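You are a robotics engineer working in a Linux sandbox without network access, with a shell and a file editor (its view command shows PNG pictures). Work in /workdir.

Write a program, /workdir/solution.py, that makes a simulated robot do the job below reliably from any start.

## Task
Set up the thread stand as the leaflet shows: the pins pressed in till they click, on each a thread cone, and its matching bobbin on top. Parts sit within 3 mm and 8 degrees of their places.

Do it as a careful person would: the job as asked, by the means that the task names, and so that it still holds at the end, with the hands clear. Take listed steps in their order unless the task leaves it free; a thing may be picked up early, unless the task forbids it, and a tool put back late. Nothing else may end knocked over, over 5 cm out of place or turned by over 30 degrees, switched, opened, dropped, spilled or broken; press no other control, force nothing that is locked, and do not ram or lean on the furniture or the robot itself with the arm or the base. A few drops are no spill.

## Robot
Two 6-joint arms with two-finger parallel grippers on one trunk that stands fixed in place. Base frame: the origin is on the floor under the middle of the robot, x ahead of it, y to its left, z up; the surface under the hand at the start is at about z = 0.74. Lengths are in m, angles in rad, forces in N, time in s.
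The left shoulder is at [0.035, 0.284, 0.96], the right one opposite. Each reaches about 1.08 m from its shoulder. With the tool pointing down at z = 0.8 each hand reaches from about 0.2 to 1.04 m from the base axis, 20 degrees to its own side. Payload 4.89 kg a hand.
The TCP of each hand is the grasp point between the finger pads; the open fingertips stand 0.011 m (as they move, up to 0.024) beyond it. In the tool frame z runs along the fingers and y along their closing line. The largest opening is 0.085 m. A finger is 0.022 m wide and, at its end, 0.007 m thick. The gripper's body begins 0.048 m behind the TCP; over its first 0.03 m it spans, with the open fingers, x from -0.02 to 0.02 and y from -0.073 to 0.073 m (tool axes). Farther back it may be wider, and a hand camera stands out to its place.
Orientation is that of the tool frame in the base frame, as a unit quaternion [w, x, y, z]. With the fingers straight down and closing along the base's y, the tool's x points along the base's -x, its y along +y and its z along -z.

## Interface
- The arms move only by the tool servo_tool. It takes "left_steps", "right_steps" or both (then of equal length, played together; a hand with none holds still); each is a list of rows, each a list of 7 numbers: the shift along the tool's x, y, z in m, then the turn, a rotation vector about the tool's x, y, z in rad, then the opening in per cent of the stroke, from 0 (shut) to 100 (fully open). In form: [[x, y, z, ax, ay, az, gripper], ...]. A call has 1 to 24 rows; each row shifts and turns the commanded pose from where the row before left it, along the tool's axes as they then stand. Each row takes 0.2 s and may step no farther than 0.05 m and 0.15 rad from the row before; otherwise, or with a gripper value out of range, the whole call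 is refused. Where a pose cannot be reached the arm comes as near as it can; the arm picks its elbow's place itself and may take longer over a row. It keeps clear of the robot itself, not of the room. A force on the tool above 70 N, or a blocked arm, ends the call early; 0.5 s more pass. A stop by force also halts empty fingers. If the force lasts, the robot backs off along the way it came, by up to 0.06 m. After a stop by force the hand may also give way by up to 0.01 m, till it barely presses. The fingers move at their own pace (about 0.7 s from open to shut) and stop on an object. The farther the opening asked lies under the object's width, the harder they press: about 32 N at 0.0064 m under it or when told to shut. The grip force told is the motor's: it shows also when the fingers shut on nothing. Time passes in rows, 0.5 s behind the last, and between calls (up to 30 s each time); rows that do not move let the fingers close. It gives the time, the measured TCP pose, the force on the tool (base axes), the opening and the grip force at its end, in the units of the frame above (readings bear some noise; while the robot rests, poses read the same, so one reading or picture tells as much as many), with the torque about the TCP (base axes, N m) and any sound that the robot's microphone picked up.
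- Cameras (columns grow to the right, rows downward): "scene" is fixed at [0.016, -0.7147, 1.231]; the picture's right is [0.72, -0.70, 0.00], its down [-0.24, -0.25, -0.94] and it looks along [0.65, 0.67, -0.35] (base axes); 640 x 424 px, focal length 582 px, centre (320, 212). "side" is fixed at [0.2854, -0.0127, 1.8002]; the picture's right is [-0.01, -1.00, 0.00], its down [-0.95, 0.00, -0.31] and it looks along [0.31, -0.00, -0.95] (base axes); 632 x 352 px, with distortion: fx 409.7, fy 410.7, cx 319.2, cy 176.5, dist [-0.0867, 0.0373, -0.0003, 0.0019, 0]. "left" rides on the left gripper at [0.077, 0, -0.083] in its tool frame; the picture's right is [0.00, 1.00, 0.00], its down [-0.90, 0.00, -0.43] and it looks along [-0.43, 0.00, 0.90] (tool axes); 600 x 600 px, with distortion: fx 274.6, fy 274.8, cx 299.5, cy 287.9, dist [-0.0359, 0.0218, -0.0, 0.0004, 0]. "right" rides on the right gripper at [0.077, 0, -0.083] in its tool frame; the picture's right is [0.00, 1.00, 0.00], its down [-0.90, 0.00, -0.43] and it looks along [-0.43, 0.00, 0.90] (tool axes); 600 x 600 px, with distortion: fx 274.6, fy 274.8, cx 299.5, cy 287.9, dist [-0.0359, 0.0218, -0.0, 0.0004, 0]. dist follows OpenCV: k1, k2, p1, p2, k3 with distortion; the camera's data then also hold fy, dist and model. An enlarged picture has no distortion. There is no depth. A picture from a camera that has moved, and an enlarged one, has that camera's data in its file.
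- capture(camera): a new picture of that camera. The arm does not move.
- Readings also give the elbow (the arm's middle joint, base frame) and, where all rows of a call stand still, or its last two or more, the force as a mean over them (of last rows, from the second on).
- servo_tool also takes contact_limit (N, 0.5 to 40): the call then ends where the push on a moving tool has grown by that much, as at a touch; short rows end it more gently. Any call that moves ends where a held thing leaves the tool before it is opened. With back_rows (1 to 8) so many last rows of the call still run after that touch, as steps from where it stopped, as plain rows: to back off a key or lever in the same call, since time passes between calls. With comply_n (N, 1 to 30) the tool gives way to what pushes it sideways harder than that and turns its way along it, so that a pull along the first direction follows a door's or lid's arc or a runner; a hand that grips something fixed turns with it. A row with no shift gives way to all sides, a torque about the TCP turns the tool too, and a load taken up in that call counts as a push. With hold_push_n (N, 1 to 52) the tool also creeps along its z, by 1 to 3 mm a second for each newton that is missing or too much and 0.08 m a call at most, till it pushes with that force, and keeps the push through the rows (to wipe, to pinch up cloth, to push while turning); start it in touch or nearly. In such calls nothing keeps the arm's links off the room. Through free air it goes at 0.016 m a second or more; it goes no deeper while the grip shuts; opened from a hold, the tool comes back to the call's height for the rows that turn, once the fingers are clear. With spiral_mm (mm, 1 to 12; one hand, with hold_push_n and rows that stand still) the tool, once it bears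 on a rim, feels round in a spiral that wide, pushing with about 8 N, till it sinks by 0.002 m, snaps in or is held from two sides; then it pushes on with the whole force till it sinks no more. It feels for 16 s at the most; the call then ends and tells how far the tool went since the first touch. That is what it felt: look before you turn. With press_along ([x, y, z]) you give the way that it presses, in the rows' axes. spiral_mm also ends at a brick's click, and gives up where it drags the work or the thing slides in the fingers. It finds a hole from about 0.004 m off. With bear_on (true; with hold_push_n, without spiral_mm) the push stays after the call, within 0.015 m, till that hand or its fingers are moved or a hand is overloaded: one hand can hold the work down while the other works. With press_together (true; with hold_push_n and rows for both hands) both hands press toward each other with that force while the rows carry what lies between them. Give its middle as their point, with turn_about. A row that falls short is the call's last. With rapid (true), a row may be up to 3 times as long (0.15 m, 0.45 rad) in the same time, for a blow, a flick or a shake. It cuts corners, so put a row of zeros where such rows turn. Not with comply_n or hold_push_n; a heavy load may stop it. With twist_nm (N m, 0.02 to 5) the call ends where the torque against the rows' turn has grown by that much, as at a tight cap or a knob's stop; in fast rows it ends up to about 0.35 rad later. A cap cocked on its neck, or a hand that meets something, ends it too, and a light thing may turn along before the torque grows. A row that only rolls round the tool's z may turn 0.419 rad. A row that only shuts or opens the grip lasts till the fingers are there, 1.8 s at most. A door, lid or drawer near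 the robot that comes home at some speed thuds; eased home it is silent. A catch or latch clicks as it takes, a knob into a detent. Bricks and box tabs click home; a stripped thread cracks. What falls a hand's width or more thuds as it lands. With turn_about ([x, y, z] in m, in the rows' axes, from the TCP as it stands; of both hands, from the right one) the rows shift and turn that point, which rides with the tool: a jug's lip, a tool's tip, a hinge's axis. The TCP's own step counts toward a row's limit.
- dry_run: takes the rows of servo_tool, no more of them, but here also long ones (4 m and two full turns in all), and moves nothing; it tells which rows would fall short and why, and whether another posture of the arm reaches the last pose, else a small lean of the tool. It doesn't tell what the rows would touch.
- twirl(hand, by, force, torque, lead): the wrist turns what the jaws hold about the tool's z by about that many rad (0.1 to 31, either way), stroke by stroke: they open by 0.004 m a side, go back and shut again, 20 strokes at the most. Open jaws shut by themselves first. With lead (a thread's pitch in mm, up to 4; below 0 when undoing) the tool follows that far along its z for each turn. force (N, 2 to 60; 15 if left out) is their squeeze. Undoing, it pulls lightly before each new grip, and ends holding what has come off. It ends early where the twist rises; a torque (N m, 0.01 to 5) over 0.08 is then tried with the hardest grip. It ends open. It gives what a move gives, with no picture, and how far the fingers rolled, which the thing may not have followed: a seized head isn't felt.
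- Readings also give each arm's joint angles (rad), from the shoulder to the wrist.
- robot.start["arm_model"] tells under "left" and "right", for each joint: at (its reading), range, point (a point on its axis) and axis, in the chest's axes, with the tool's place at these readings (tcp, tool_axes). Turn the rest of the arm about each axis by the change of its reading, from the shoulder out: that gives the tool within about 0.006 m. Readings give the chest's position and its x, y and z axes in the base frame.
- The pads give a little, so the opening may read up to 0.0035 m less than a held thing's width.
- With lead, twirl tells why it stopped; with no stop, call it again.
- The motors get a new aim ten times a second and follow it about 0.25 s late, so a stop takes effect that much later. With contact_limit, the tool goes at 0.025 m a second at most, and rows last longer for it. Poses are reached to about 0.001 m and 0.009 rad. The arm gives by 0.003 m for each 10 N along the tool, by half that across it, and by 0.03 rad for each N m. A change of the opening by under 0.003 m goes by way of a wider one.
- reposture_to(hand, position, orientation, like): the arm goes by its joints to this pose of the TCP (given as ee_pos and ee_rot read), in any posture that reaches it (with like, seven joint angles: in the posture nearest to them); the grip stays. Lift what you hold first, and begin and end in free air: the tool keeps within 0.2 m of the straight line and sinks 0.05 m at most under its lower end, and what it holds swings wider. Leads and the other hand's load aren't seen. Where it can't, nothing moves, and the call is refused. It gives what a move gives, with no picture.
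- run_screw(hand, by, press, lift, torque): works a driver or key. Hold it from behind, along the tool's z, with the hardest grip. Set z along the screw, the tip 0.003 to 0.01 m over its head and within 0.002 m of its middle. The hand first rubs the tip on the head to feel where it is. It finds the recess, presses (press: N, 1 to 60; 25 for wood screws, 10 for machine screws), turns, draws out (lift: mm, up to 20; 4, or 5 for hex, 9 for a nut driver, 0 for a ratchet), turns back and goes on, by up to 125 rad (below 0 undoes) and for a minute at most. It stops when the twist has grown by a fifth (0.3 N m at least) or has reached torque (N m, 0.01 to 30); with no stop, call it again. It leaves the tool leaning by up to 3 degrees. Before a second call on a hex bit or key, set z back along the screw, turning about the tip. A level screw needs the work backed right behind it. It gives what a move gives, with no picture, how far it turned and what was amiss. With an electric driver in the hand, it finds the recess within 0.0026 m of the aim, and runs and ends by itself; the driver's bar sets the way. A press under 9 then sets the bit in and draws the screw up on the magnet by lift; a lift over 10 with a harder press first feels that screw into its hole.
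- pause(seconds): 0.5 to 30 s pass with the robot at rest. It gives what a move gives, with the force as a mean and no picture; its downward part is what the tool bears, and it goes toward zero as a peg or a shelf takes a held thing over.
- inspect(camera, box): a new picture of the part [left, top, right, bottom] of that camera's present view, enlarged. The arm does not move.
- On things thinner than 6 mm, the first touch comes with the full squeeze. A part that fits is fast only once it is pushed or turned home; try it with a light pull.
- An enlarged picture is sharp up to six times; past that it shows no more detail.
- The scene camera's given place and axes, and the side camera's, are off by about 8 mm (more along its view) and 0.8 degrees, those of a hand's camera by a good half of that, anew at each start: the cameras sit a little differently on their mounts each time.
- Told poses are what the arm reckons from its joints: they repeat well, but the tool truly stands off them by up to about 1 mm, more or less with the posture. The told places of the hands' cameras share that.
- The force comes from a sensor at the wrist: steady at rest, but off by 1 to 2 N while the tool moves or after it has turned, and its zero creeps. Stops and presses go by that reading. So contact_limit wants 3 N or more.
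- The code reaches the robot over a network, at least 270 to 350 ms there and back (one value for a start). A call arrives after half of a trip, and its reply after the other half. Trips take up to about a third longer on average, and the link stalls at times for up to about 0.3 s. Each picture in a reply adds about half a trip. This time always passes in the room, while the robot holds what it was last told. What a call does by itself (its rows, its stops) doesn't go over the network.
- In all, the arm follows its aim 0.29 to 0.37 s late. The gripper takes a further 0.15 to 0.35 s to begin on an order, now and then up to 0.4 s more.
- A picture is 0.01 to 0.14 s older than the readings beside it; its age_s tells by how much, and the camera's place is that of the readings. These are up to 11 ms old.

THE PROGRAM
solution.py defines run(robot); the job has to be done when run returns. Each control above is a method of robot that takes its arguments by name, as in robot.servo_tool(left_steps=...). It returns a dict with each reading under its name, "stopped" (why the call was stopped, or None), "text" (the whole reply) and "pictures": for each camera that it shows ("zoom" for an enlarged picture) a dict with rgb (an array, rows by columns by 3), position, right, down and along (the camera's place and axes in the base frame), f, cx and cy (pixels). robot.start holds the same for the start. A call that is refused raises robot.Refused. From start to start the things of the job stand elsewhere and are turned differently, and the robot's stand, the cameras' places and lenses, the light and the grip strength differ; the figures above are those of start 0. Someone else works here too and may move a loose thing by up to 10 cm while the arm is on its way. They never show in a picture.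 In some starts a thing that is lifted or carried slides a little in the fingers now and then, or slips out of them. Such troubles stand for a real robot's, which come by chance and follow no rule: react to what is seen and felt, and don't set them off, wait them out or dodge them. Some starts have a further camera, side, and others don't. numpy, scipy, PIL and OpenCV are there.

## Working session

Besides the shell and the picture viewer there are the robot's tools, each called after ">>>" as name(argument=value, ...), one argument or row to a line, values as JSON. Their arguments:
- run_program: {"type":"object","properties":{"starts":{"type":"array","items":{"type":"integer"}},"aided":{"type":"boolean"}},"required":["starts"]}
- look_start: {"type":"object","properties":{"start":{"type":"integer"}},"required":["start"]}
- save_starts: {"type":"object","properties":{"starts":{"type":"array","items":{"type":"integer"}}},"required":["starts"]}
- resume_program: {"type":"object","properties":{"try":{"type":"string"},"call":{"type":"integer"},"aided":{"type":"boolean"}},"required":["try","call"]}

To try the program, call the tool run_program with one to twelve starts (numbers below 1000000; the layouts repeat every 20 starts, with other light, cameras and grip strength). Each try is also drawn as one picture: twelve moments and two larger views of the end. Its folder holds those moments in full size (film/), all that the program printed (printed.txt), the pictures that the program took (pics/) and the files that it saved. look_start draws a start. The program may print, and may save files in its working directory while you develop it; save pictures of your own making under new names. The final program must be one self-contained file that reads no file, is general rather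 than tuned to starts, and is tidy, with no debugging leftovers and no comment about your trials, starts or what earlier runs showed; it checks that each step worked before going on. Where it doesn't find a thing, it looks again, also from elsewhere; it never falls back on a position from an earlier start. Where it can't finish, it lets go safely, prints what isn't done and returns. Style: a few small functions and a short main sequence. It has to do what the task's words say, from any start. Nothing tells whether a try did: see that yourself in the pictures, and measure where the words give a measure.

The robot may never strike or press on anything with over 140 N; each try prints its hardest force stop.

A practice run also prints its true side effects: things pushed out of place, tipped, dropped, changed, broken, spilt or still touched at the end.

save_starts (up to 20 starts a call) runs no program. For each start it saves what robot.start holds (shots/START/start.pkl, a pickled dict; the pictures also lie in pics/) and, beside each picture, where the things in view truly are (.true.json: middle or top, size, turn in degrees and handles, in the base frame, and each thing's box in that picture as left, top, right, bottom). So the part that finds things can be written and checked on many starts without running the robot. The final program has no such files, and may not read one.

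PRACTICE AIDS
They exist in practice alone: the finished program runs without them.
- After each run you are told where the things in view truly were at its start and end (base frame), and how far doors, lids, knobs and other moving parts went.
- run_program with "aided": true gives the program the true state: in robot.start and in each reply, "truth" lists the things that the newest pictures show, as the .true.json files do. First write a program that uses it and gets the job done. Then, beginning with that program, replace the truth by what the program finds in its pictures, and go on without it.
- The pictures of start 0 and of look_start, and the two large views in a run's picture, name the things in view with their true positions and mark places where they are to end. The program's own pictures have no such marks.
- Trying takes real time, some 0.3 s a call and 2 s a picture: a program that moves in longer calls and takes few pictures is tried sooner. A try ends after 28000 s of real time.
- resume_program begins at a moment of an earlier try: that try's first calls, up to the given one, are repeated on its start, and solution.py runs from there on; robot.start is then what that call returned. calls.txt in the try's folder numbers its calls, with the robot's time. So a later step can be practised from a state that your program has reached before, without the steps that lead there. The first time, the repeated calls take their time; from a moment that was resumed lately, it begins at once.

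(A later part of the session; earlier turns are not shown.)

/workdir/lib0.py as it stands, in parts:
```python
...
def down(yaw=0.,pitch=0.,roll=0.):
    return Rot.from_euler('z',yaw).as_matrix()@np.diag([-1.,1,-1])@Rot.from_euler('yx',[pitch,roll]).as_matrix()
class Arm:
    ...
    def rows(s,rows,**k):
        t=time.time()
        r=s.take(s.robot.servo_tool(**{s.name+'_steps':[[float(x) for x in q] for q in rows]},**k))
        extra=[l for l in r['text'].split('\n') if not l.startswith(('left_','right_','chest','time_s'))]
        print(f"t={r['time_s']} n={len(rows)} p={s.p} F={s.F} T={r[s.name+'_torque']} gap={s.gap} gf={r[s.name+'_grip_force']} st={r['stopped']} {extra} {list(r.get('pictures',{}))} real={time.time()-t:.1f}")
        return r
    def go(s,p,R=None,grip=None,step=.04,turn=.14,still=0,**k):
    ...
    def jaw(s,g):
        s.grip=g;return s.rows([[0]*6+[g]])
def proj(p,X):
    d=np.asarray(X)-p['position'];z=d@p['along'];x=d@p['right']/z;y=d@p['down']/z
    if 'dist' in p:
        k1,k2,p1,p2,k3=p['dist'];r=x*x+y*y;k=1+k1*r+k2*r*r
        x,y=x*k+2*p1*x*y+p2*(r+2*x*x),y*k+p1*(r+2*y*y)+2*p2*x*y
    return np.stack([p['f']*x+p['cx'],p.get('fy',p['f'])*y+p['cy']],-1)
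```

>>> run_program(
  starts=[0],
  aided=true,
)

```text
start 0: the program ran to its end; ended at 37 s after 25 calls; force stops 0; side effects: none; picture: runs/003_start0/film.png
truly, at the start (base frame, m): red thread cone middle [0.566, 0.254, 0.771], turned 16.0 degrees; large red bobbin middle [0.573, -0.177, 0.749], turned -177.0 degrees; orange thread cone middle [0.735, 0.155, 0.771], turned -56.0 degrees; large orange bobbin middle [0.744, -0.388, 0.749], turned -69.0 degrees; yellow thread cone middle [0.541, 0.044, 0.771], turned 74.0 degrees; large yellow bobbin middle [0.837, -0.394, 0.749], turned -140.0 degrees; green thread cone middle [0.668, 0.27, 0.771], turned -144.0 degrees; large green bobbin middle [0.635, -0.251, 0.749], turned -88.0 degrees; blue thread cone middle [0.813, 0.269, 0.771], turned 33.0 degrees; large blue bobbin middle [0.831, -0.03, 0.749], turned 85.0 degrees; purple thread cone middle [0.523, 0.181, 0.771], turned 178.0 degrees; large purple bobbin middle [0.568, -0.05, 0.749], turned 151.0 degrees; spool pin middle [0.738, -0.217, 0.798], turned -90.0 degrees; spool pin middle [0.738, -0.265, 0.798], turned -90.0 degrees; spool pin middle [0.738, -0.313, 0.798], turned -90.0 degrees; spool pin middle [0.786, -0.217, 0.798], turned -90.0 degrees
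truly, at the end (base frame, m): red thread cone middle [0.566, 0.254, 0.771], turned 16.0 degrees; large red bobbin middle [0.573, -0.177, 0.749], turned -177.0 degrees; orange thread cone middle [0.735, 0.155, 0.771], turned -56.0 degrees; large orange bobbin middle [0.744, -0.388, 0.749], turned -69.0 degrees; yellow thread cone middle [0.541, 0.044, 0.771], turned 74.0 degrees; large yellow bobbin middle [0.837, -0.394, 0.749], turned -140.0 degrees; green thread cone middle [0.668, 0.27, 0.771], turned -144.0 degrees; large green bobbin middle [0.635, -0.251, 0.749], turned -88.0 degrees; blue thread cone middle [0.813, 0.269, 0.771], turned 33.0 degrees; large blue bobbin middle [0.831, -0.03, 0.749], turned 85.0 degrees; purple thread cone middle [0.523, 0.181, 0.771], turned 178.0 degrees; large purple bobbin middle [0.568, -0.05, 0.749], turned 151.0 degrees; spool pin middle [0.738, -0.217, 0.798], turned -90.0 degrees; spool pin middle [0.738, -0.265, 0.798], turned -90.0 degrees; spool pin middle [0.738, -0.313, 0.798], turned -90.0 degrees; spool pin middle [0.786, -0.217, 0.798], turned -90.0 degrees
   ]
pic 1.3936824798583984 1.1961488723754883 dict_keys(['stopped', 'text', 'taken', 'truth', 'pictures']) dict_keys(['stopped', 'text', '1.97 times; it has an f, cx and cy of its own', 'truth', 'pictures']) taken
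[0.6848, -0.02, 0.8502] [0.0, 0.0, 1.0, 0.0] [0.387, 0.73, 0.0, 1.33, 2.059, 1.571, 0.387]
t=16.2 n=9 p=[ 0.6844 -0.0201  0.8696] F=[-3.6 -0.8  0.3] T=[0.02, -0.52, 0.01] gap=0.0852 gf=0.0 st=None ["right joints allow a turn about the tool's z of: [3.84, -2.094]"] [] real=2.9
    err [-0.6 -0.1 -0.4] [ 0.0017  0.0011 -0.0018]
pic 1.9599204063415527 1.4400413036346436 dict_keys(['stopped', 'text', 'taken', 'truth', 'pictures']) dict_keys(['stopped', 'text', '1.97 times; it has an f, cx and cy of its own', 'truth', 'pictures']) taken
[0.6844, -0.0201, 0.8696] [0.0, -0.564, 0.826, 0.001] [0.387, 0.709, 0.0, 1.314, 2.023, 1.567, -0.81]
t=23.5 n=18 p=[ 0.6843 -0.0197  0.8695] F=[3.3 0.7 1.5] T=[-0.03, 0.47, -0.01] gap=0.0852 gf=0.2 st=None ["right joints allow a turn about the tool's z of: [1.396, -4.538]"] [] real=3.7
    err [-0.7  0.3 -0.5] [-0.0056 -0.001   0.0018]
pic 1.9228062629699707 1.1396675109863281 dict_keys(['stopped', 'text', 'taken', 'truth', 'pictures']) dict_keys(['stopped', 'text', '1.97 times; it has an f, cx and cy of its own', 'truth', 'pictures']) taken
[0.6843, -0.0197, 0.8696] [0.002, 0.563, 0.827, -0.002] [0.389, 0.709, 0.0, 1.312, 2.023, 1.576, 1.587]
t=28.9 n=9 p=[ 0.724  -0.0199  0.8618] F=[-1.  -0.6  1.3] T=[0.05, -0.22, -0.01] gap=0.042 gf=0.0 st=None ["right joints allow a turn about the tool's z of: [2.618, -3.316]"] [] real=2.5
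    err [ 0.06  0.1  -0.31] [0.0024 0.0026 0.0016]
pic 1.629615306854248 1.4064421653747559 dict_keys(['stopped', 'text', 'taken', 'truth', 'pictures']) dict_keys(['stopped', 'text', '1.97 times; it has an f, cx and cy of its own', 'truth', 'pictures']) taken
[0.7239, -0.0199, 0.8619] [-0.2, -0.001, 0.98, 0.0] [0.328, 1.038, 0.0, 0.668, 1.325, 1.443, 0.304]
t=33.8 n=6 p=[ 0.6551 -0.0199  0.8662] F=[0.5 0.4 0. ] T=[-0.05, 0.07, -0.03] gap=0.0 gf=21.7 st=None ["right joints allow a turn about the tool's z of: [2.618, -3.491]"] [] real=2.0
    err [-0.35  0.1   0.67] [ 0.0017 -0.0033  0.0023]
pic 1.3364160060882568 1.2797329425811768 dict_keys(['stopped', 'text', 'taken', 'truth', 'pictures']) dict_keys(['stopped', 'text', '1.97 times; it has an f, cx and cy of its own', 'truth', 'pictures']) taken
[0.6552, -0.0197, 0.8661] [0.151, -0.001, 0.989, 0.0] [0.449, 0.599, 0.0, 1.635, 2.508, 1.7, 0.429]
```

```bash
cd /workdir; ls runs/003*/ runs/003*/pics; cat runs/003*/printed.txt | cut -c1-400
```

```text
runs/003_start0/:
calls.txt
d1.pkl
film
film.png
pics
printed.txt
solution.py

runs/003_start0/pics:
000_left.json
000_left.png
000_right.json
000_right.png
000_scene.json
000_scene.png
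000_side.json
000_side.png
004_right.json
004_right.png
005_zoom.json
005_zoom.png
008_right.json
008_right.png
009_zoom.json
009_zoom.png
014_right.json
014_right.png
015_zoom.json
015_zoom.png
019_right.json
019_right.png
020_zoom.json
020_zoom.png
024_right.json
024_right.png
025_zoom.json
025_zoom.png
028_right.json
028_right.png
030_zoom.json
030_zoom.png
t=2.3 n=7 p=[0.4504 0.4503 1.0707] F=[ 0.  -0.5 -0.4] T=[0.07, -0.01, -0.01] gap=0.0852 gf=0.1 st=None ["left joints allow a turn about the tool's z of: [2.618, -3.491]"] [] real=2.0
    err [0.4 0.3 0.7] [-0.004 -0.002  0.002]
dict_keys(['stopped', 'text', 'time_s', 'left_ee_pos', 'left_ee_rot', 'left_force', 'left_torque', 'left_finger_gap', 'left_grip_force', 'left_joint angles', 'left_elbow', 'right_ee_pos', 'right_ee_rot', 'right_force', 'right_torque', 'right_finger_gap', 'right_grip_force', 'right_joint angles', 'right_elbow', "left joints allow a turn about the tool's z of", 'chest position', 'chest axes', 'truth
t=5.8 n=8 p=[ 0.685  -0.0208  0.94  ] F=[-1.3  0.3  0.4] T=[-0.07, -0.19, 0.0] gap=0.0852 gf=0.0 st=None ["right joints allow a turn about the tool's z of: [2.618, -3.316]"] [] real=3.1
    err [ 0.  -0.8 -0. ] [0. 0. 0.]
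pic 1.869063138961792 1.308537483215332 dict_keys(['stopped', 'text', 'taken', 'truth', 'pictures']) dict_keys(['stopped', 'text', '1.97 times; it has an f, cx and cy of its own', 'truth', 'pictures']) taken
[0.6849, -0.0208, 0.9399] [0.0, 0.0, 1.0, 0.0] [0.386, 0.646, 0.0, 1.23, 1.874, 1.571, 0.386]
t=10.0 n=3 p=[ 0.6849 -0.02    0.8501] F=[-0.2 -0.1  0.5] T=[0.01, -0.05, -0.01] gap=0.0852 gf=0.1 st=None ["right joints allow a turn about the tool's z of: [2.618, -3.316]"] [] real=1.4
    err [-0.1  0.   0.1] [0.    0.002 0.   ]
pic 1.3936824798583984 1.1961488723754883 dict_keys(['stopped', 'text', 'taken', 'truth', 'pictures']) dict_keys(['stopped', 'text', '1.97 times; it has an f, cx and cy of its own', 'truth', 'pictures']) taken
[0.6848, -0.02, 0.8502] [0.0, 0.0, 1.0, 0.0] [0.387, 0.73, 0.0, 1.33, 2.059, 1.571, 0.387]
t=16.2 n=9 p=[ 0.6844 -0.0201  0.8696] F=[-3.6 -0.8  0.3] T=[0.02, -0.52, 0.01] gap=0.0852 gf=0.0 st=None ["right joints allow a turn about the tool's z of: [3.84, -2.094]"] [] real=2.9
    err [-0.6 -0.1 -0.4] [ 0.0017  0.0011 -0.0018]
pic 1.9599204063415527 1.4400413036346436 dict_keys(['stopped', 'text', 'taken', 'truth', 'pictures']) dict_keys(['stopped', 'text', '1.97 times; it has an f, cx and cy of its own', 'truth', 'pictures']) taken
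[0.6844, -0.0201, 0.8696] [0.0, -0.564, 0.826, 0.001] [0.387, 0.709, 0.0, 1.314, 2.023, 1.567, -0.81]
t=23.5 n=18 p=[ 0.6843 -0.0197  0.8695] F=[3.3 0.7 1.5] T=[-0.03, 0.47, -0.01] gap=0.0852 gf=0.2 st=None ["right joints allow a turn about the tool's z of: [1.396, -4.538]"] [] real=3.7
    err [-0.7  0.3 -0.5] [-0.0056 -0.001   0.0018]
pic 1.9228062629699707 1.1396675109863281 dict_keys(['stopped', 'text', 'taken', 'truth', 'pictures']) dict_keys(['stopped', 'text', '1.97 times; it has an f, cx and cy of its own', 'truth', 'pictures']) taken
[0.6843, -0.0197, 0.8696] [0.002, 0.563, 0.827, -0.002] [0.389, 0.709, 0.0, 1.312, 2.023, 1.576, 1.587]
t=28.9 n=9 p=[ 0.724  -0.0199  0.8618] F=[-1.  -0.6  1.3] T=[0.05, -0.22, -0.01] gap=0.042 gf=0.0 st=None ["right joints allow a turn about the tool's z of: [2.618, -3.316]"] [] real=2.5
    err [ 0.06  0.1  -0.31] [0.0024 0.0026 0.0016]
pic 1.629615306854248 1.4064421653747559 dict_keys(['stopped', 'text', 'taken', 'truth', 'pictures']) dict_keys(['stopped', 'text', '1.97 times; it has an f, cx and cy of its own', 'truth', 'pictures']) taken
[0.7239, -0.0199, 0.8619] [-0.2, -0.001, 0.98, 0.0] [0.328, 1.038, 0.0, 0.668, 1.325, 1.443, 0.304]
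t=33.8 n=6 p=[ 0.6551 -0.0199  0.8662] F=[0.5 0.4 0. ] T=[-0.05, 0.07, -0.03] gap=0.0 gf=21.7 st=None ["right joints allow a turn about the tool's z of: [2.618, -3.491]"] [] real=2.0
    err [-0.35  0.1   0.67] [ 0.0017 -0.0033  0.0023]
pic 1.3364160060882568 1.2797329425811768 dict_keys(['stopped', 'text', 'taken', 'truth', 'pictures']) dict_keys(['stopped', 'text', '1.97 times; it has an f, cx and cy of its own', 'truth', 'pictures']) taken
[0.6552, -0.0197, 0.8661] [0.151, -0.001, 0.989, 0.0] [0.449, 0.599, 0.0, 1.635, 2.508, 1.7, 0.429]
```

```bash
cd /workdir; cat > m.py <<'E'
import cv2,sys,glob,numpy as np,os
# usage: m.py cols size files...
cols=int(sys.argv[1]);S=int(sys.argv[2]);ims=[]
for f in sys.argv[3:]:
    im=cv2.imread(f);k=S/max(im.shape[:2]);im=cv2.resize(im,None,fx=k,fy=k,interpolation=cv2.INTER_AREA if k<1 else cv2.INTER_CUBIC)
    cv2.putText(im,os.path.basename(f)[:-4],(3,15),0,.5,(0,0,255),1);ims.append(im)
H=max(i.shape[0] for i in ims)
ims=[cv2.copyMakeBorder(i,0,H-i.shape[0],0,S-i.shape[1],0) for i in ims]
while len(ims)%cols: ims.append(ims[0]*0)
cv2.imwrite('/workdir/v/a.png',np.vstack([np.hstack(ims[i:i+cols]) for i in range(0,len(ims),cols)]))
E
P=runs/003_start0/pics; python m.py 3 500 $P/004_right.png $P/008_right.png $P/014_right.png $P/024_right.png $P/028_right.png $P/030_zoom.png
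```

```text
(no output)
```

View /workdir/v/a.png

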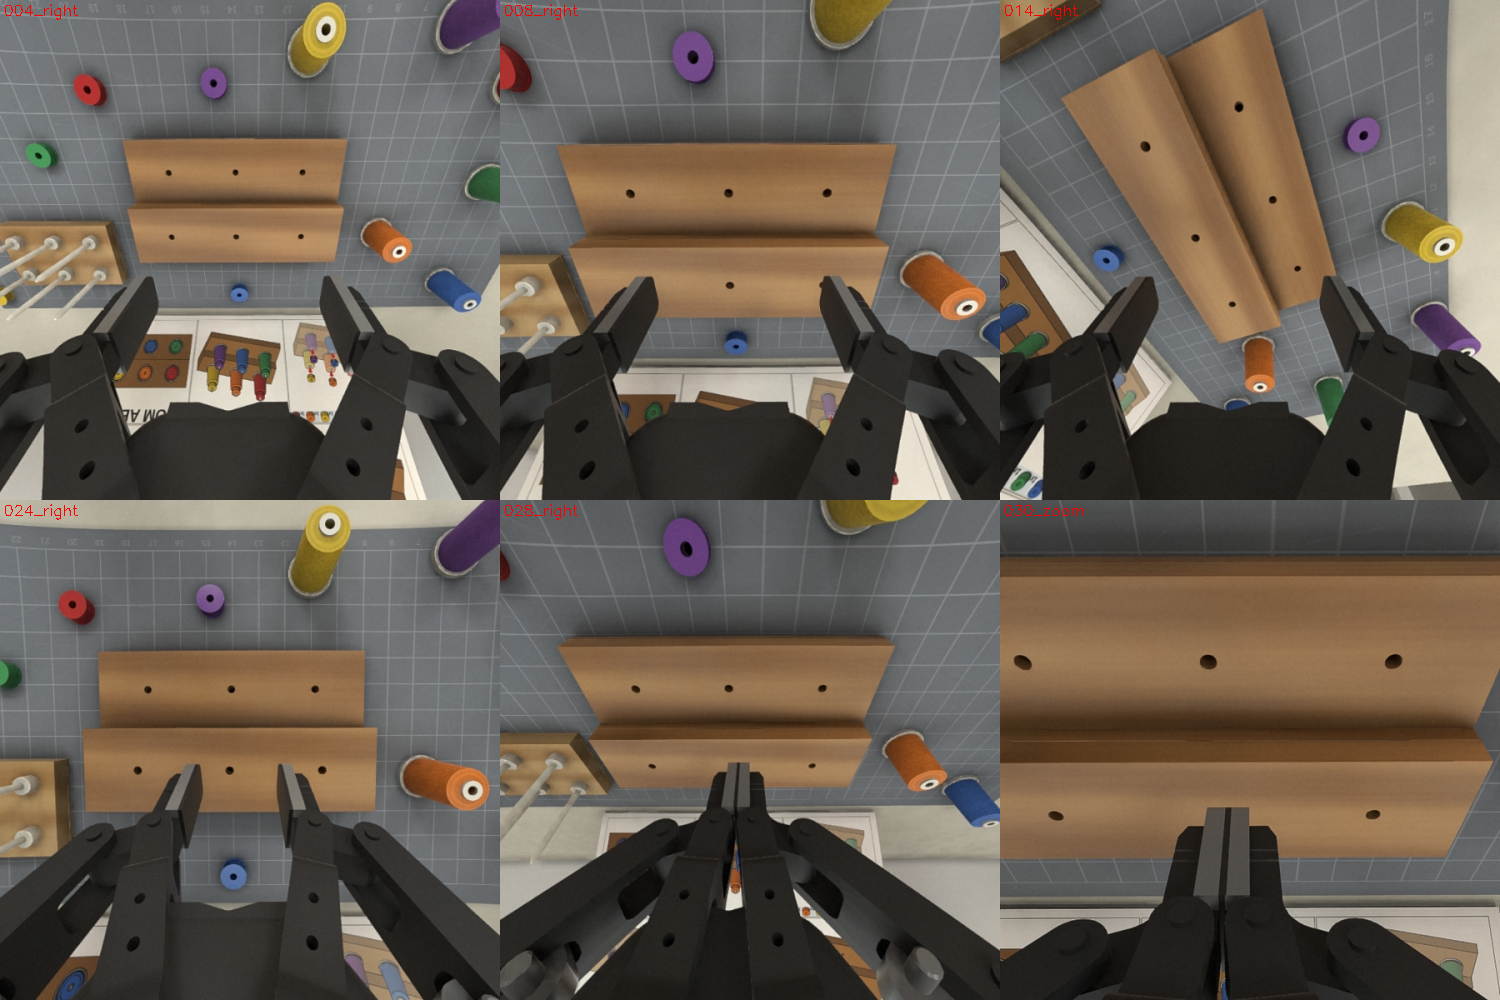

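```bash
cd /workdir; cat > ba1.py <<'E'
from lib0 import *
from scipy.optimize import least_squares
D=pickle.load(open('runs/003_start0/d1.pkl','rb'))
def spots(p,rad):
    g=p['rgb'][:,:,0].astype('f');k=int(rad*4)|1
    bg=cv2.morphologyEx(cv2.GaussianBlur(g,(0,0),.7),cv2.MORPH_CLOSE,cv2.getStructuringElement(cv2.MORPH_ELLIPSE,(k,k)))
    d=1-g/(bg+1)
    n,lab,st,c=cv2.connectedComponentsWithStats(((d>.3)&(bg>70)).astype('u1'))
    out=[]
    for i in range(1,n):
        if st[i,4]>rad*rad*.6 and max(st[i,2:4])<rad*4:
            m=cv2.dilate((lab==i).astype('u1'),np.ones((3,3)))*np.clip((d-.1)/.3,0,1)
            M=cv2.moments(m);out.append([M['m10']/M['m00'],M['m01']/M['m00'],M['m00']])
    return np.array(out)
H=np.array([[x,y,z] for x,z in((.648,.763),(.72,.785)) for y in(-.098,-.02,.058)])
obs=[]
for r,c,z,q in D:
    R=Rot.from_quat(q['right_ee_rot'],scalar_first=True).as_matrix();t=np.array(q['right_ee_pos'])
    for p in (c['pictures']['right'],z['pictures']['zoom']):
        C=np.array([p['right'],p['down'],p['along']]).T
        if 'dist' in p: print(np.round(R.T@(p['position']-t),4),np.round((R.T@C).T.ravel(),4))
        s=spots(p,p['f']*.003/.2);uv=proj(p,H)
        for i in range(6):
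            e=np.linalg.norm(s[:,:2]-uv[i],axis=1);j=e.argmin()
            v=H[i]-p['position'];dist=np.linalg.norm(v);zz=v@p['along']
            dia=2*np.sqrt(s[j,2]/np.pi/p['f']**2*zz**3/abs(v[2]))
            if e[j]<p['f']*.06 and dia>.0055: obs.append((p,C,i,s[j,:2],dia))
def res(x,off):
    o=[]
    for p,C,i,uv,_ in obs:
        C2=C@Rot.from_rotvec(x[3:6]).as_matrix();q=dict(p,position=p['position']+C@x[:3],right=C2[:,0],down=C2[:,1],along=C2[:,2])
        o.append((proj(q,x[6:].reshape(6,3)[i])-uv-off)/p['f']*275)
    return np.ravel(o)
for off in (0,.5):
    s=least_squares(res,np.r_[np.zeros(6),H.ravel()],args=(off,),loss='soft_l1',f_scale=.2,x_scale=.001)
    print(off,s.cost,np.round(s.x[:6],5));print(np.round(s.x[6:].reshape(6,3),4))
    print(np.round(np.sqrt(np.diag(np.linalg.inv(s.jac.T@s.jac)))[:9]*.2,5))
for o,e in zip(obs,s.fun.reshape(-1,2)): print(int(o[0]['f']),o[2],np.round(e,2),round(o[4]*1000,1),end=' | ')
E
python ba1.py
```

```text
[ 0.0775  0.0015 -0.0823] [ 4.000e-04  1.000e+00 -7.000e-04 -9.029e-01  1.000e-04 -4.300e-01
 -4.300e-01  8.000e-04  9.029e-01]
[ 0.0778  0.001  -0.0821] [ 7.000e-04  1.000e+00 -1.000e-04 -9.029e-01  5.000e-04 -4.298e-01
 -4.298e-01  4.000e-04  9.029e-01]
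[ 0.0759  0.0012 -0.0821] [-1.900e-03  1.000e+00  1.000e-04 -9.024e-01 -1.700e-03 -4.309e-01
 -4.309e-01 -9.000e-04  9.024e-01]
[ 0.0784 -0.0004 -0.082 ] [-0.0011  0.9999 -0.0017 -0.9029 -0.0018 -0.4297 -0.4297  0.0011  0.903 ]
[ 0.077   0.0015 -0.0819] [-8.000e-04  1.000e+00  2.000e-04 -9.028e-01 -6.000e-04 -4.299e-01
 -4.299e-01 -5.000e-04  9.028e-01]
[ 0.0781  0.0013 -0.0826] [-8.000e-04  1.000e+00 -7.000e-04 -9.023e-01 -1.000e-03 -4.310e-01
 -4.310e-01  4.000e-04  9.023e-01]
0 15.026888746454707 [0.0041  0.00414 0.0045  0.00242 0.00592 0.0286 ]
[[ 0.6508 -0.1004  0.7632]
 [ 0.6521 -0.0271  0.7656]
 [ 0.622   0.1702  0.8971]
 [ 0.7169 -0.1014  0.7846]
 [ 0.7141 -0.0235  0.7982]
 [ 0.72    0.058   0.785 ]]Traceback (most recent call last):
  File "/workdir/ba1.py", line 37, in <module>
    print(np.round(np.sqrt(np.diag(np.linalg.inv(s.jac.T@s.jac)))[:9]*.2,5))
                                   ~~~~~~~~~~~~~^^^^^^^^^^^^^^^
    ainv = _umath_linalg.inv(a, signature=signature)
    raise LinAlgError("Singular matrix")
numpy.linalg.LinAlgError: Singular matrix
```

```bash
cd /workdir; sed -i 's/((.648,.763),(.72,.785)) for y in(-.098,-.02,.058)/((.651,.763),(.717,.785)) for y in(-.102,-.03,.042)/; s/dia>.0055/dia>.005/; s/\*.06 and/*.04 and/' ba1.py; python ba1.py | tail -n +13
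```

```text
[[ 0.6517 -0.1025  0.7633]
 [ 0.652  -0.0284  0.763 ]
 [ 0.6523  0.0457  0.763 ]
 [ 0.72   -0.1029  0.7847]
 [ 0.7202 -0.0286  0.785 ]
 [ 0.7204  0.0456  0.785 ]]
[0.0004  0.00024 0.00062 0.0012  0.00221 0.00402 0.00038 0.00031 0.00043]
0.5 8.698842965684687 [ 0.00656  0.0022   0.00076 -0.00475 -0.00285  0.00602]
[[ 0.6517 -0.1026  0.7632]
 [ 0.652  -0.0285  0.763 ]
 [ 0.6523  0.0457  0.763 ]
 [ 0.7201 -0.1029  0.7848]
 [ 0.7202 -0.0286  0.7851]
 [ 0.7204  0.0456  0.785 ]]
[0.00036 0.00022 0.00056 0.00108 0.00197 0.00365 0.00034 0.00027 0.00037]
274 0 [-0.1  -0.01] 6.8 | 274 1 [-0.05 -0.08] 6.9 | 274 2 [-0.08  0.01] 7.0 | 274 3 [-0.08 -0.06] 6.9 | 274 4 [0.01 0.05] 6.9 | 274 5 [0.   0.01] 6.9 | 541 0 [-0.06  0.05] 6.9 | 541 1 [-0.05 -0.02] 6.9 | 541 2 [-0.06  0.03] 7.0 | 541 3 [-0.01 -0.  ] 6.9 | 541 4 [0.06 0.13] 7.0 | 541 5 [0.04 0.06] 6.9 | 274 1 [-0.04 -0.07] 7.0 | 274 2 [ 0.05 -0.02] 7.0 | 274 3 [-14.56   6.08] 7.3 | 274 4 [ 0.11 -0.07] 7.0 | 541 1 [ 0.01 -0.04] 6.9 | 541 2 [ 0.02 -0.02] 7.0 | 541 3 [-14.85   7.25] 5.9 | 541 4 [ 0.09 -0.06] 6.9 | 274 1 [-0.02  0.03] 7.0 | 274 2 [-0.04 -0.03] 6.9 | 274 5 [ 0.07 -0.14] 6.9 | 541 1 [-0.02  0.05] 6.9 | 541 2 [0.03 0.02] 6.9 | 541 5 [0.04 0.02] 6.8 | 274 0 [-0.01  0.  ] 6.9 | 274 1 [-0.   -0.05] 7.0 | 274 3 [-0.05 -0.1 ] 6.9 | 274 4 [-0.06 -0.02] 6.9 | 274 5 [-0.16 -0.07] 7.0 | 541 0 [0.04 0.02] 6.9 | 541 1 [0.11 0.01] 7.0 | 541 3 [ 0.11 -0.05] 6.9 | 541 4 [0.1 0.1] 6.9 | 541 5 [0.02 0.03] 7.0 | 274 0 [ 0.12 -0.01] 6.8 | 274 1 [-0.03 -0.04] 7.0 | 274 2 [-0.02 -0.02] 7.0 | 274 3 [ 0.07 -0.1 ] 6.9 | 274 4 [-0.08 -0.11] 6.9 | 274 5 [-0.19  0.1 ] 7.0 | 541 0 [ 0.02 -0.04] 6.9 | 541 1 [-0.08  0.03] 7.0 | 541 2 [-0.03  0.04] 7.0 | 541 3 [ 0.08 -0.04] 6.9 | 541 4 [-0.14  0.04] 6.9 | 541 5 [-0.11  0.08] 6.9 | 274 1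 [ 0.04 -0.03] 7.1 | 274 2 [ 0.05 -0.1 ] 7.0 | 274 3 [ 0.21 -0.21] 6.7 | 274 5 [0.19 0.01] 7.0 | 541 1 [0.03 0.12] 6.9 | 541 2 [0.03 0.11] 7.0 | 541 3 [ 0.15 -0.17] 6.9 | 541 5 [0.21 0.12] 6.8 | 
```

```bash
cd /workdir; cat >> lib0.py <<'E'
def zoom(robot,cam,p,X,half):
    u,v=proj(p,X);h=half*p['f']/((X-p['position'])@p['along']);a=p['rgb'].shape[1]/p['rgb'].shape[0]
    return robot.inspect(camera=cam,box=[int(u-h*a),int(v-h),int(u+h*a),int(v+h)])['pictures']['zoom']
def tr(r,key):
    for t in r.get('truth',[]):
        if key in t['name']: print('   TRUE',t['name'],t['centre'],t['tilt'],t['foot_top_z'])
E
sed -i "s/'chest','time_s'/'chest','time_s','left j','right j'/" lib0.py
cat > p2.py <<'E'
def run(robot):
    a=Arm(robot,'right');l=Arm(robot,'left');D=[];sc=robot.start['pictures']['scene']
    def hand(box=[200,200,400,400]): 
        z=robot.inspect(camera='right',box=box);D.append((a.r,z));return z
    l.go([0.45,0.45,1.07],down())
    off=np.array([.00075,-.0013,.0009])
    P=np.array([0.738,-0.217,0.848])
    a.go(P+[0,0,.06],down(),grip=30);hand()
    a.go(P+[0,0,-.008],down());hand()
    a.jaw(0);hand();zoom(robot,'scene',sc,P,.06)
    a.go(a.p+[0,0,.004],down(),still=2)
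    a.go(a.p+[0,0,.03],down(),step=.01,still=2)
    a.go(a.p+[0,0,.09],down(),still=2);hand();zoom(robot,'scene',sc,a.p-[0,0,.06],.06)
    Hh=np.array([0.652,-0.0285,0.763])+off
    a.go(Hh+[0,0,.2],down())
    a.go(Hh+[0,0,.091+.008],down());a.go(Hh+[0,0,.091+.004],down(),still=2);hand();zoom(robot,'scene',sc,Hh+[0,0,.04],.06)
    for i in range(14):
        a.go(a.p-[0,0,.002],still=2)
    tr(hand(),'pin');zoom(robot,'scene',sc,Hh+[0,0,.04],.06)
    pickle.dump(D,open('d1.pkl','wb'))
E
cat lib0.py p2.py > solution.py
```

```text
(no output)
```

>>> run_program(
  starts=[0],
  aided=true,
)

```text
start 0: the program ran to its end; ended at 49 s after 34 calls; force stops 0; side effects: thread pin1 is still touched; picture: runs/004_start0/film.png
truly, at the start (base frame, m): red thread cone middle [0.566, 0.254, 0.771], turned 16.0 degrees; large red bobbin middle [0.573, -0.177, 0.749], turned -177.0 degrees; orange thread cone middle [0.735, 0.155, 0.771], turned -56.0 degrees; large orange bobbin middle [0.744, -0.388, 0.749], turned -69.0 degrees; yellow thread cone middle [0.541, 0.044, 0.771], turned 74.0 degrees; large yellow bobbin middle [0.837, -0.394, 0.749], turned -140.0 degrees; green thread cone middle [0.668, 0.27, 0.771], turned -144.0 degrees; large green bobbin middle [0.635, -0.251, 0.749], turned -88.0 degrees; blue thread cone middle [0.813, 0.269, 0.771], turned 33.0 degrees; large blue bobbin middle [0.831, -0.03, 0.749], turned 85.0 degrees; purple thread cone middle [0.523, 0.181, 0.771], turned 178.0 degrees; large purple bobbin middle [0.568, -0.05, 0.749], turned 151.0 degrees; spool pin middle [0.738, -0.217, 0.798], turned -90.0 degrees; spool pin middle [0.738, -0.265, 0.798], turned -90.0 degrees; spool pin middle [0.738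, -0.313, 0.798], turned -90.0 degrees; spool pin middle [0.786, -0.217, 0.798], turned -90.0 degrees
truly, at the end (base frame, m): red thread cone middle [0.566, 0.254, 0.771], turned 16.0 degrees; large red bobbin middle [0.573, -0.177, 0.749], turned -177.0 degrees; orange thread cone middle [0.735, 0.155, 0.771], turned -56.0 degrees; large orange bobbin middle [0.744, -0.388, 0.749], turned -69.0 degrees; yellow thread cone middle [0.541, 0.044, 0.771], turned 74.0 degrees; large yellow bobbin middle [0.837, -0.394, 0.749], turned -140.0 degrees; green thread cone middle [0.668, 0.27, 0.771], turned -144.0 degrees; large green bobbin middle [0.635, -0.251, 0.749], turned -88.0 degrees; blue thread cone middle [0.813, 0.269, 0.771], turned 33.0 degrees; large blue bobbin middle [0.831, -0.03, 0.749], turned 85.0 degrees; purple thread cone middle [0.523, 0.181, 0.771], turned 178.0 degrees; large purple bobbin middle [0.568, -0.05, 0.749], turned 151.0 degrees; spool pin middle [0.653, -0.029, 0.802], turned -91.0 degrees; spool pin middle [0.738, -0.265, 0.798], turned -90.0 degrees; spool pin middle [0.738, -0.313, 0.798], turned -90.0 degrees; spool pin middle [0.786, -0.217, 0.798], turned -90.0 degrees
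02 0.    0.   ]
t=26.2 n=3 p=[ 0.6523 -0.03    0.8567] F=[-0.1 -0.5  0.6] T=[0.06, -0.02, 0.01] gap=0.006 gf=29.9 st=None [] [] real=2.2
    err [-0.3  0.1 -0.2] [0. 0. 0.]
t=27.8 n=3 p=[ 0.6524 -0.03    0.8546] F=[0.4 0.5 0.4] T=[-0.09, 0.03, 0.02] gap=0.006 gf=30.2 st=None [] [] real=1.8
    err [ 0.1  0.  -0.1] [0. 0. 0.]
t=29.5 n=3 p=[ 0.6525 -0.0301  0.8532] F=[0.3 0.3 2.4] T=[-0.12, 0.0, 0.02] gap=0.006 gf=30.0 st=None [] [] real=2.4
    err [ 0.1 -0.1  0.6] [ 0.    -0.002 -0.   ]
t=31.1 n=3 p=[ 0.6527 -0.03    0.8523] F=[-0.2  0.1  3.8] T=[-0.1, -0.01, 0.01] gap=0.006 gf=30.3 st=None [] [] real=2.0
    err [0.2 0.1 1.1] [-0.     0.002  0.   ]
t=32.7 n=3 p=[ 0.6526 -0.0301  0.8504] F=[ 0.1 -0.2  3.9] T=[-0.08, 0.06, 0.01] gap=0.006 gf=30.5 st=None [] [] real=2.1
    err [-0.1 -0.1  0.1] [0. 0. 0.]
t=34.3 n=3 p=[ 0.6526 -0.03    0.8495] F=[-0.8 -0.5  6.6] T=[-0.07, 0.05, -0.01] gap=0.006 gf=30.1 st=None [] [] real=2.0
    err [0.  0.1 1.1] [0. 0. 0.]
t=36.0 n=3 p=[ 0.6526 -0.0299  0.8487] F=[-1.1 -1.   8.3] T=[-0.03, 0.1, 0.0] gap=0.006 gf=30.4 st=None [] [] real=2.5
    err [0.  0.1 1.2] [0. 0. 0.]
t=37.6 n=3 p=[ 0.6531 -0.0298  0.8476] F=[-2.1 -1.3 11.4] T=[-0.03, -0.01, 0.0] gap=0.006 gf=29.8 st=None [] [] real=2.1
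    err [0.5 0.1 0.9] [0. 0. 0.]
t=39.2 n=3 p=[ 0.6532 -0.0297  0.8445] F=[-1.7 -0.8  9. ] T=[-0.07, -0.03, 0.01] gap=0.006 gf=30.4 st=None ['heard: snap'] [] real=2.1
    err [ 0.1  0.1 -1.1] [0. 0. 0.]
t=40.8 n=3 p=[ 0.6533 -0.0299  0.8438] F=[-1.3 -0.4 11.6] T=[-0.15, 0.07, -0.02] gap=0.006 gf=29.9 st=None [] [] real=2.3
    err [ 0.1 -0.2  1.3] [0. 0. 0.]
t=42.4 n=3 p=[ 0.653  -0.0299  0.8437] F=[-0.9 -0.1 16.3] T=[-0.04, 0.03, -0.01] gap=0.006 gf=29.9 st=None [] [] real=2.8
    err [-0.3  0.   1.9] [-0.    -0.006 -0.   ]
t=44.0 n=3 p=[ 0.6537 -0.0297  0.8434] F=[-0.6 -0.8 19.3] T=[-0.14, -0.08, 0.0] gap=0.006 gf=29.7 st=None [] [] real=2.4
    err [0.7 0.2 1.7] [-0.002 -0.002 -0.   ]
t=45.7 n=3 p=[ 0.6536 -0.0296  0.8425] F=[-1.2 -1.6 19.5] T=[-0.06, -0.15, 0.02] gap=0.006 gf=30.0 st=None [] [] real=2.6
    err [-0.1  0.1  1.1] [ 0.    -0.002  0.   ]
t=47.3 n=3 p=[ 0.6536 -0.0294  0.8403] F=[-0.5 -1.6 20.3] T=[-0.11, -0.05, 0.0] gap=0.006 gf=30.5 st=None [] [] real=2.4
    err [ 0.   0.2 -0.2] [0. 0. 0.]
   TRUE spool pin [0.653, -0.029, 0.802] 1 [0.753, 0.852]
   TRUE spool pin [0.738, -0.265, 0.798] 0 [0.749, 0.848]
   TRUE spool pin [0.738, -0.313, 0.798] 0 [0.749, 0.848]
   TRUE spool pin [0.786, -0.217, 0.798] 0 [0.749, 0.848]
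```

```bash
cd /workdir; grep -v '^    err' runs/004*/printed.txt | cut -c1-300; python m.py 4 480 runs/004*/pics/*zoom.png
```

```text
t=2.3 n=7 p=[0.4498 0.45   1.0704] F=[ 0.4 -0.5 -0.8] T=[0.07, 0.04, -0.02] gap=0.0852 gf=0.1 st=None [] [] real=1.7
t=5.0 n=5 p=[ 0.737  -0.2173  0.908 ] F=[-0.2 -0.4  0.1] T=[0.04, -0.03, -0.01] gap=0.0261 gf=0.0 st=None [] [] real=1.9
t=7.0 n=2 p=[ 0.7383 -0.2177  0.84  ] F=[-0.5 -0.1  1.2] T=[-0.01, -0.09, 0.0] gap=0.0255 gf=0.1 st=None [] [] real=1.4
t=9.5 n=1 p=[ 0.7384 -0.2179  0.8401] F=[-0.4  0.2  0.8] T=[-0.05, -0.08, 0.0] gap=0.006 gf=30.1 st=None [] [] real=1.7
t=12.2 n=3 p=[ 0.739  -0.2171  0.8443] F=[ 0.2 -0.3 -0.2] T=[0.02, 0.01, 0.0] gap=0.006 gf=29.7 st=None [] [] real=1.9
t=14.4 n=6 p=[ 0.7388 -0.2171  0.8737] F=[-0.1 -0.2 -0.1] T=[0.01, -0.03, -0.03] gap=0.006 gf=30.0 st=None [] [] real=2.2
t=16.4 n=5 p=[ 0.7377 -0.2172  0.9643] F=[-0.1  0.   0.3] T=[-0.02, -0.02, 0.01] gap=0.006 gf=29.7 st=None [] [] real=2.4
t=19.9 n=6 p=[ 0.6531 -0.03    0.9636] F=[-0.3 -0.3  0.2] T=[0.04, -0.06, 0.01] gap=0.006 gf=30.5 st=None [] [] real=2.6
t=21.8 n=3 p=[ 0.6526 -0.0301  0.8628] F=[-0.6 -1.   0.7] T=[0.11, -0.08, 0.0] gap=0.006 gf=30.4 st=None [] [] real=2.3
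t=23.4 n=3 p=[ 0.6526 -0.0301  0.8589] F=[-0.2 -0.3  0.6] T=[0.03, -0.04, 0.0] gap=0.006 gf=30.1 st=None [] [] real=2.4
t=26.2 n=3 p=[ 0.6523 -0.03    0.8567] F=[-0.1 -0.5  0.6] T=[0.06, -0.02, 0.01] gap=0.006 gf=29.9 st=None [] [] real=2.2
t=27.8 n=3 p=[ 0.6524 -0.03    0.8546] F=[0.4 0.5 0.4] T=[-0.09, 0.03, 0.02] gap=0.006 gf=30.2 st=None [] [] real=1.8
t=29.5 n=3 p=[ 0.6525 -0.0301  0.8532] F=[0.3 0.3 2.4] T=[-0.12, 0.0, 0.02] gap=0.006 gf=30.0 st=None [] [] real=2.4
t=31.1 n=3 p=[ 0.6527 -0.03    0.8523] F=[-0.2  0.1  3.8] T=[-0.1, -0.01, 0.01] gap=0.006 gf=30.3 st=None [] [] real=2.0
t=32.7 n=3 p=[ 0.6526 -0.0301  0.8504] F=[ 0.1 -0.2  3.9] T=[-0.08, 0.06, 0.01] gap=0.006 gf=30.5 st=None [] [] real=2.1
t=34.3 n=3 p=[ 0.6526 -0.03    0.8495] F=[-0.8 -0.5  6.6] T=[-0.07, 0.05, -0.01] gap=0.006 gf=30.1 st=None [] [] real=2.0
t=36.0 n=3 p=[ 0.6526 -0.0299  0.8487] F=[-1.1 -1.   8.3] T=[-0.03, 0.1, 0.0] gap=0.006 gf=30.4 st=None [] [] real=2.5
t=37.6 n=3 p=[ 0.6531 -0.0298  0.8476] F=[-2.1 -1.3 11.4] T=[-0.03, -0.01, 0.0] gap=0.006 gf=29.8 st=None [] [] real=2.1
t=39.2 n=3 p=[ 0.6532 -0.0297  0.8445] F=[-1.7 -0.8  9. ] T=[-0.07, -0.03, 0.01] gap=0.006 gf=30.4 st=None ['heard: snap'] [] real=2.1
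t=40.8 n=3 p=[ 0.6533 -0.0299  0.8438] F=[-1.3 -0.4 11.6] T=[-0.15, 0.07, -0.02] gap=0.006 gf=29.9 st=None [] [] real=2.3
t=42.4 n=3 p=[ 0.653  -0.0299  0.8437] F=[-0.9 -0.1 16.3] T=[-0.04, 0.03, -0.01] gap=0.006 gf=29.9 st=None [] [] real=2.8
t=44.0 n=3 p=[ 0.6537 -0.0297  0.8434] F=[-0.6 -0.8 19.3] T=[-0.14, -0.08, 0.0] gap=0.006 gf=29.7 st=None [] [] real=2.4
t=45.7 n=3 p=[ 0.6536 -0.0296  0.8425] F=[-1.2 -1.6 19.5] T=[-0.06, -0.15, 0.02] gap=0.006 gf=30.0 st=None [] [] real=2.6
t=47.3 n=3 p=[ 0.6536 -0.0294  0.8403] F=[-0.5 -1.6 20.3] T=[-0.11, -0.05, 0.0] gap=0.006 gf=30.5 st=None [] [] real=2.4
   TRUE spool pin [0.653, -0.029, 0.802] 1 [0.753, 0.852]
   TRUE spool pin [0.738, -0.265, 0.798] 0 [0.749, 0.848]
   TRUE spool pin [0.738, -0.313, 0.798] 0 [0.749, 0.848]
   TRUE spool pin [0.786, -0.217, 0.798] 0 [0.749, 0.848]
```

View /workdir/v/a.png

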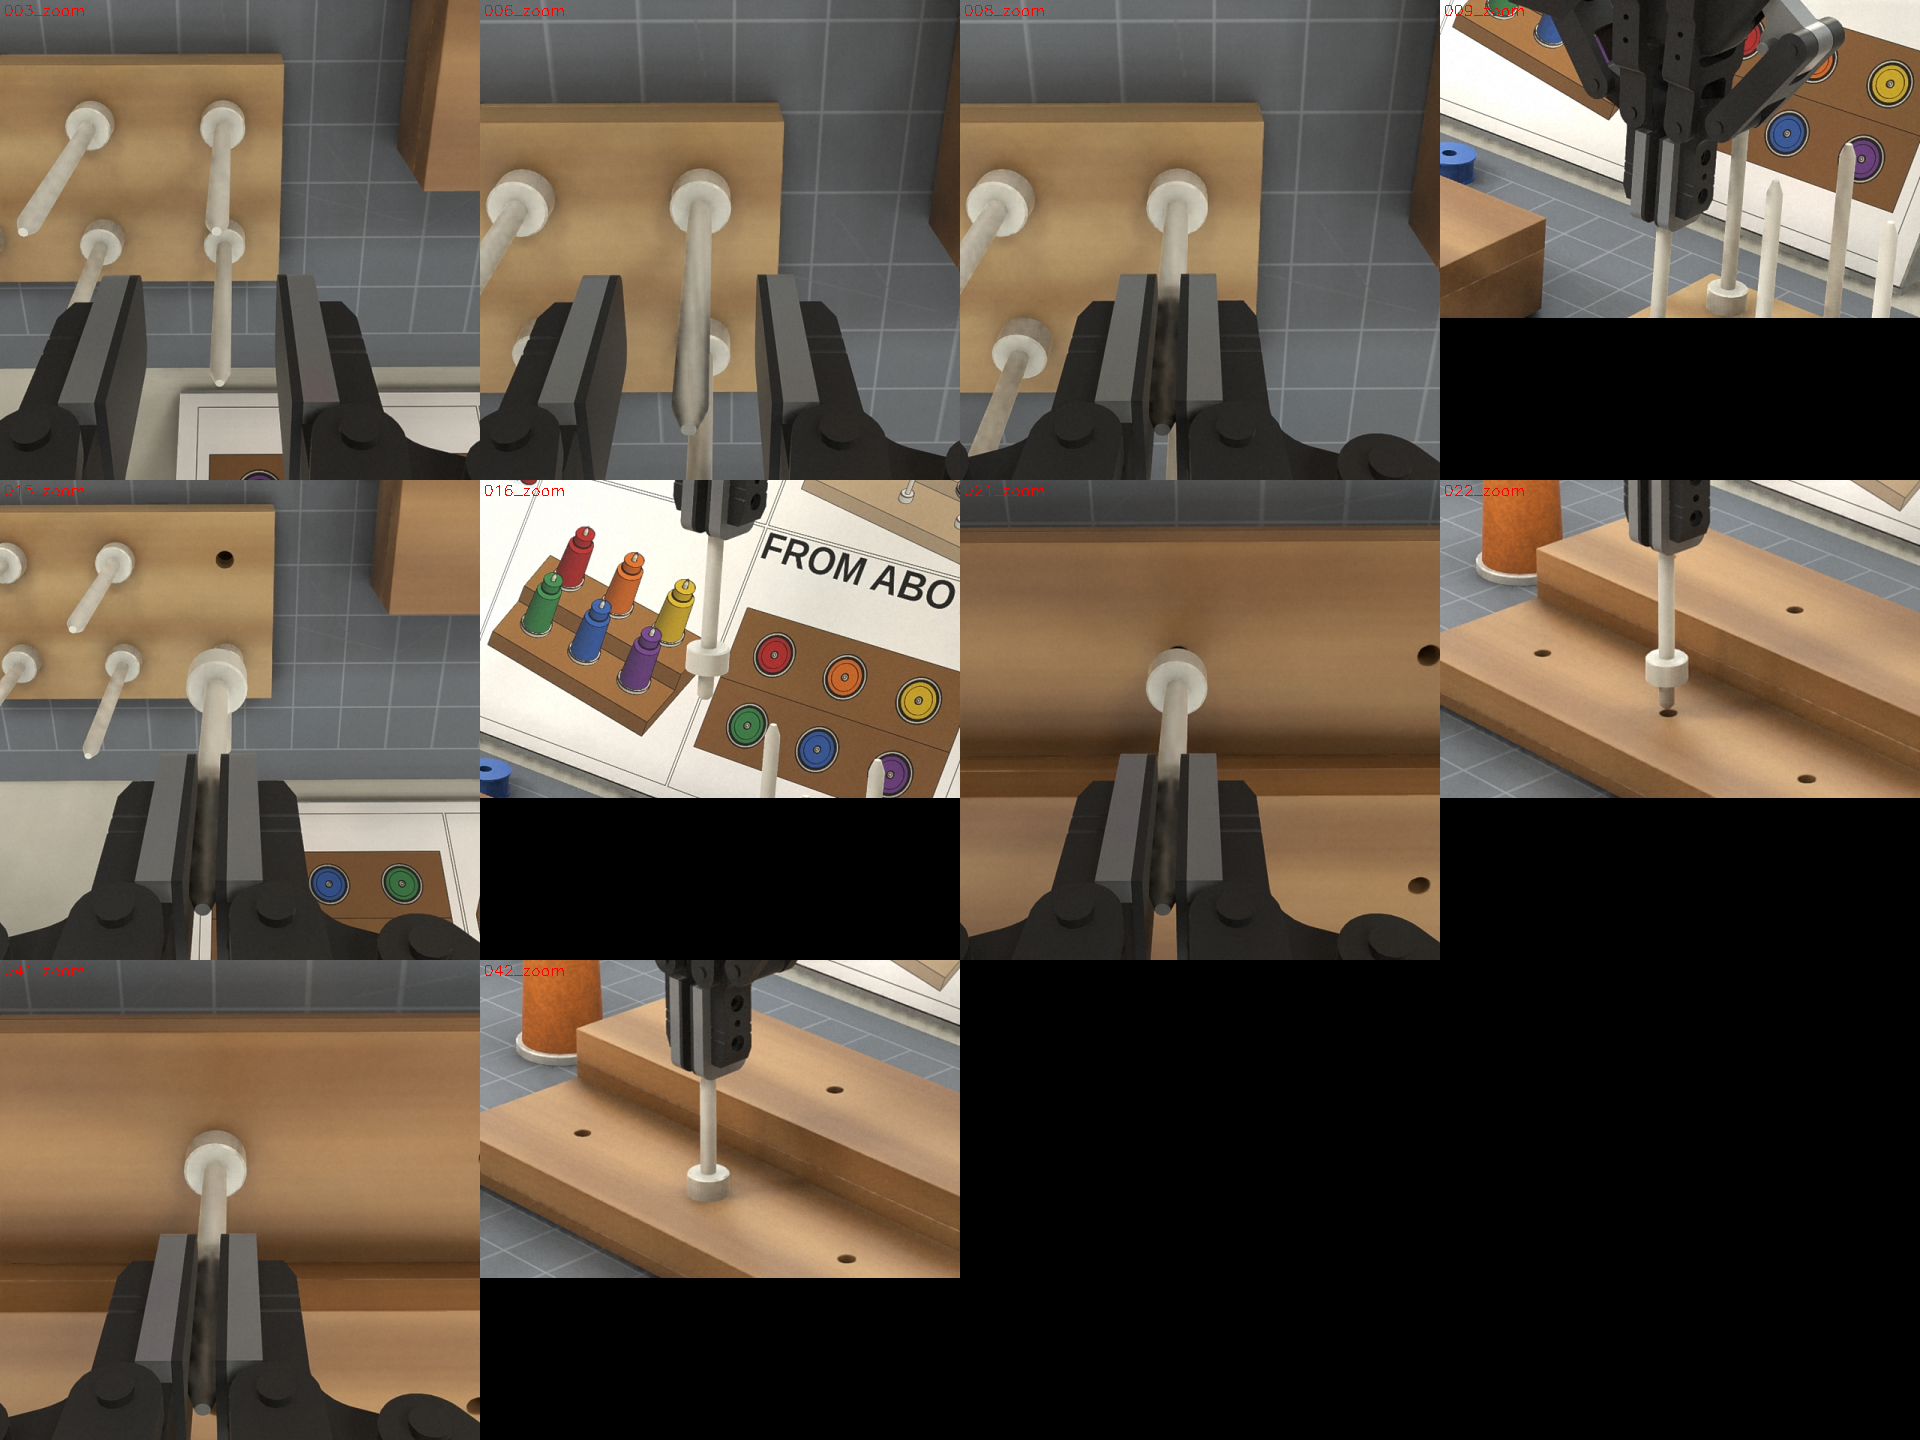

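```bash
cd /workdir; cat > p3.py <<'E'
def run(robot):
    a=Arm(robot,'right');l=Arm(robot,'left');D=[];sc=robot.capture(camera='scene')['pictures']['scene']
    def hand(box=[180,200,400,420]): 
        z=robot.inspect(camera='right',box=box);D.append((a.r,z));return z
    off=np.array([.00075,-.0013,.0009])
    a.go(a.p+[0,0,.0005]);a.jaw(30)
    a.go(a.p+[0,0,.08],down())
    P=np.array([0.541,0.044,0.799])+off
    a.go(P+[0,0,.11],down(),grip=65)
    a.go(P+[0,0,-.004],down(),still=2)
    a.jaw(0);hand()
    a.go(a.p+[0,0,.2],down(),still=2);tr(hand(),'yellow th')
    p0=a.p.copy()
    a.go([.45,-.1,1.05],Rot.from_rotvec(np.array([-.8,.6,0])*1.75).as_matrix()@down(),still=2);zoom(robot,'scene',sc,a.p+a.R[:,2]*.04,.05)
    a.go(p0,down())
    T=np.array([0.652,-0.0285,0.852])+off
    a.go(T+[0,0,.1],down())
    a.go(T+[0,0,.052+.004],down(),still=2);hand();zoom(robot,'scene',sc,T,.06)
    a.go(a.p-[0,0,.095],contact_limit=4)
    tr(hand(),'yellow th');zoom(robot,'scene',sc,T-[0,0,.04],.06)
    a.jaw(55);a.go(a.p+[0,0,.1],down());tr(hand(),'yellow th')
    P=np.array([0.568,-0.05,0.743])+off
    a.go(P+[0,0,.17],down(),grip=50)
    a.go(P+[0,0,.04],down(),still=2)
    a.go(P+[0,0,.015],down(),contact_limit=3)
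    a.go(P+[0,0,.0255],down(),still=2)
    a.jaw(0);zoom(robot,'scene',sc,P,.05)
    a.go(a.p+[0,0,.15],down(),still=2);tr(hand(),'purple b')
    a.go(T+[0,0,.06],down())
    a.go(T+[0,0,.0255+.004],down(),still=2);hand()
    a.go(a.p-[0,0,.04],contact_limit=4)
    a.jaw(45);a.go(a.p+[0,0,.08],down());tr(hand(),'purple b');zoom(robot,'scene',sc,T-[0,0,.04],.06)
    pickle.dump(D,open('d1.pkl','wb'))
E
cat lib0.py p3.py > solution.py
```

```text
(no output)
```

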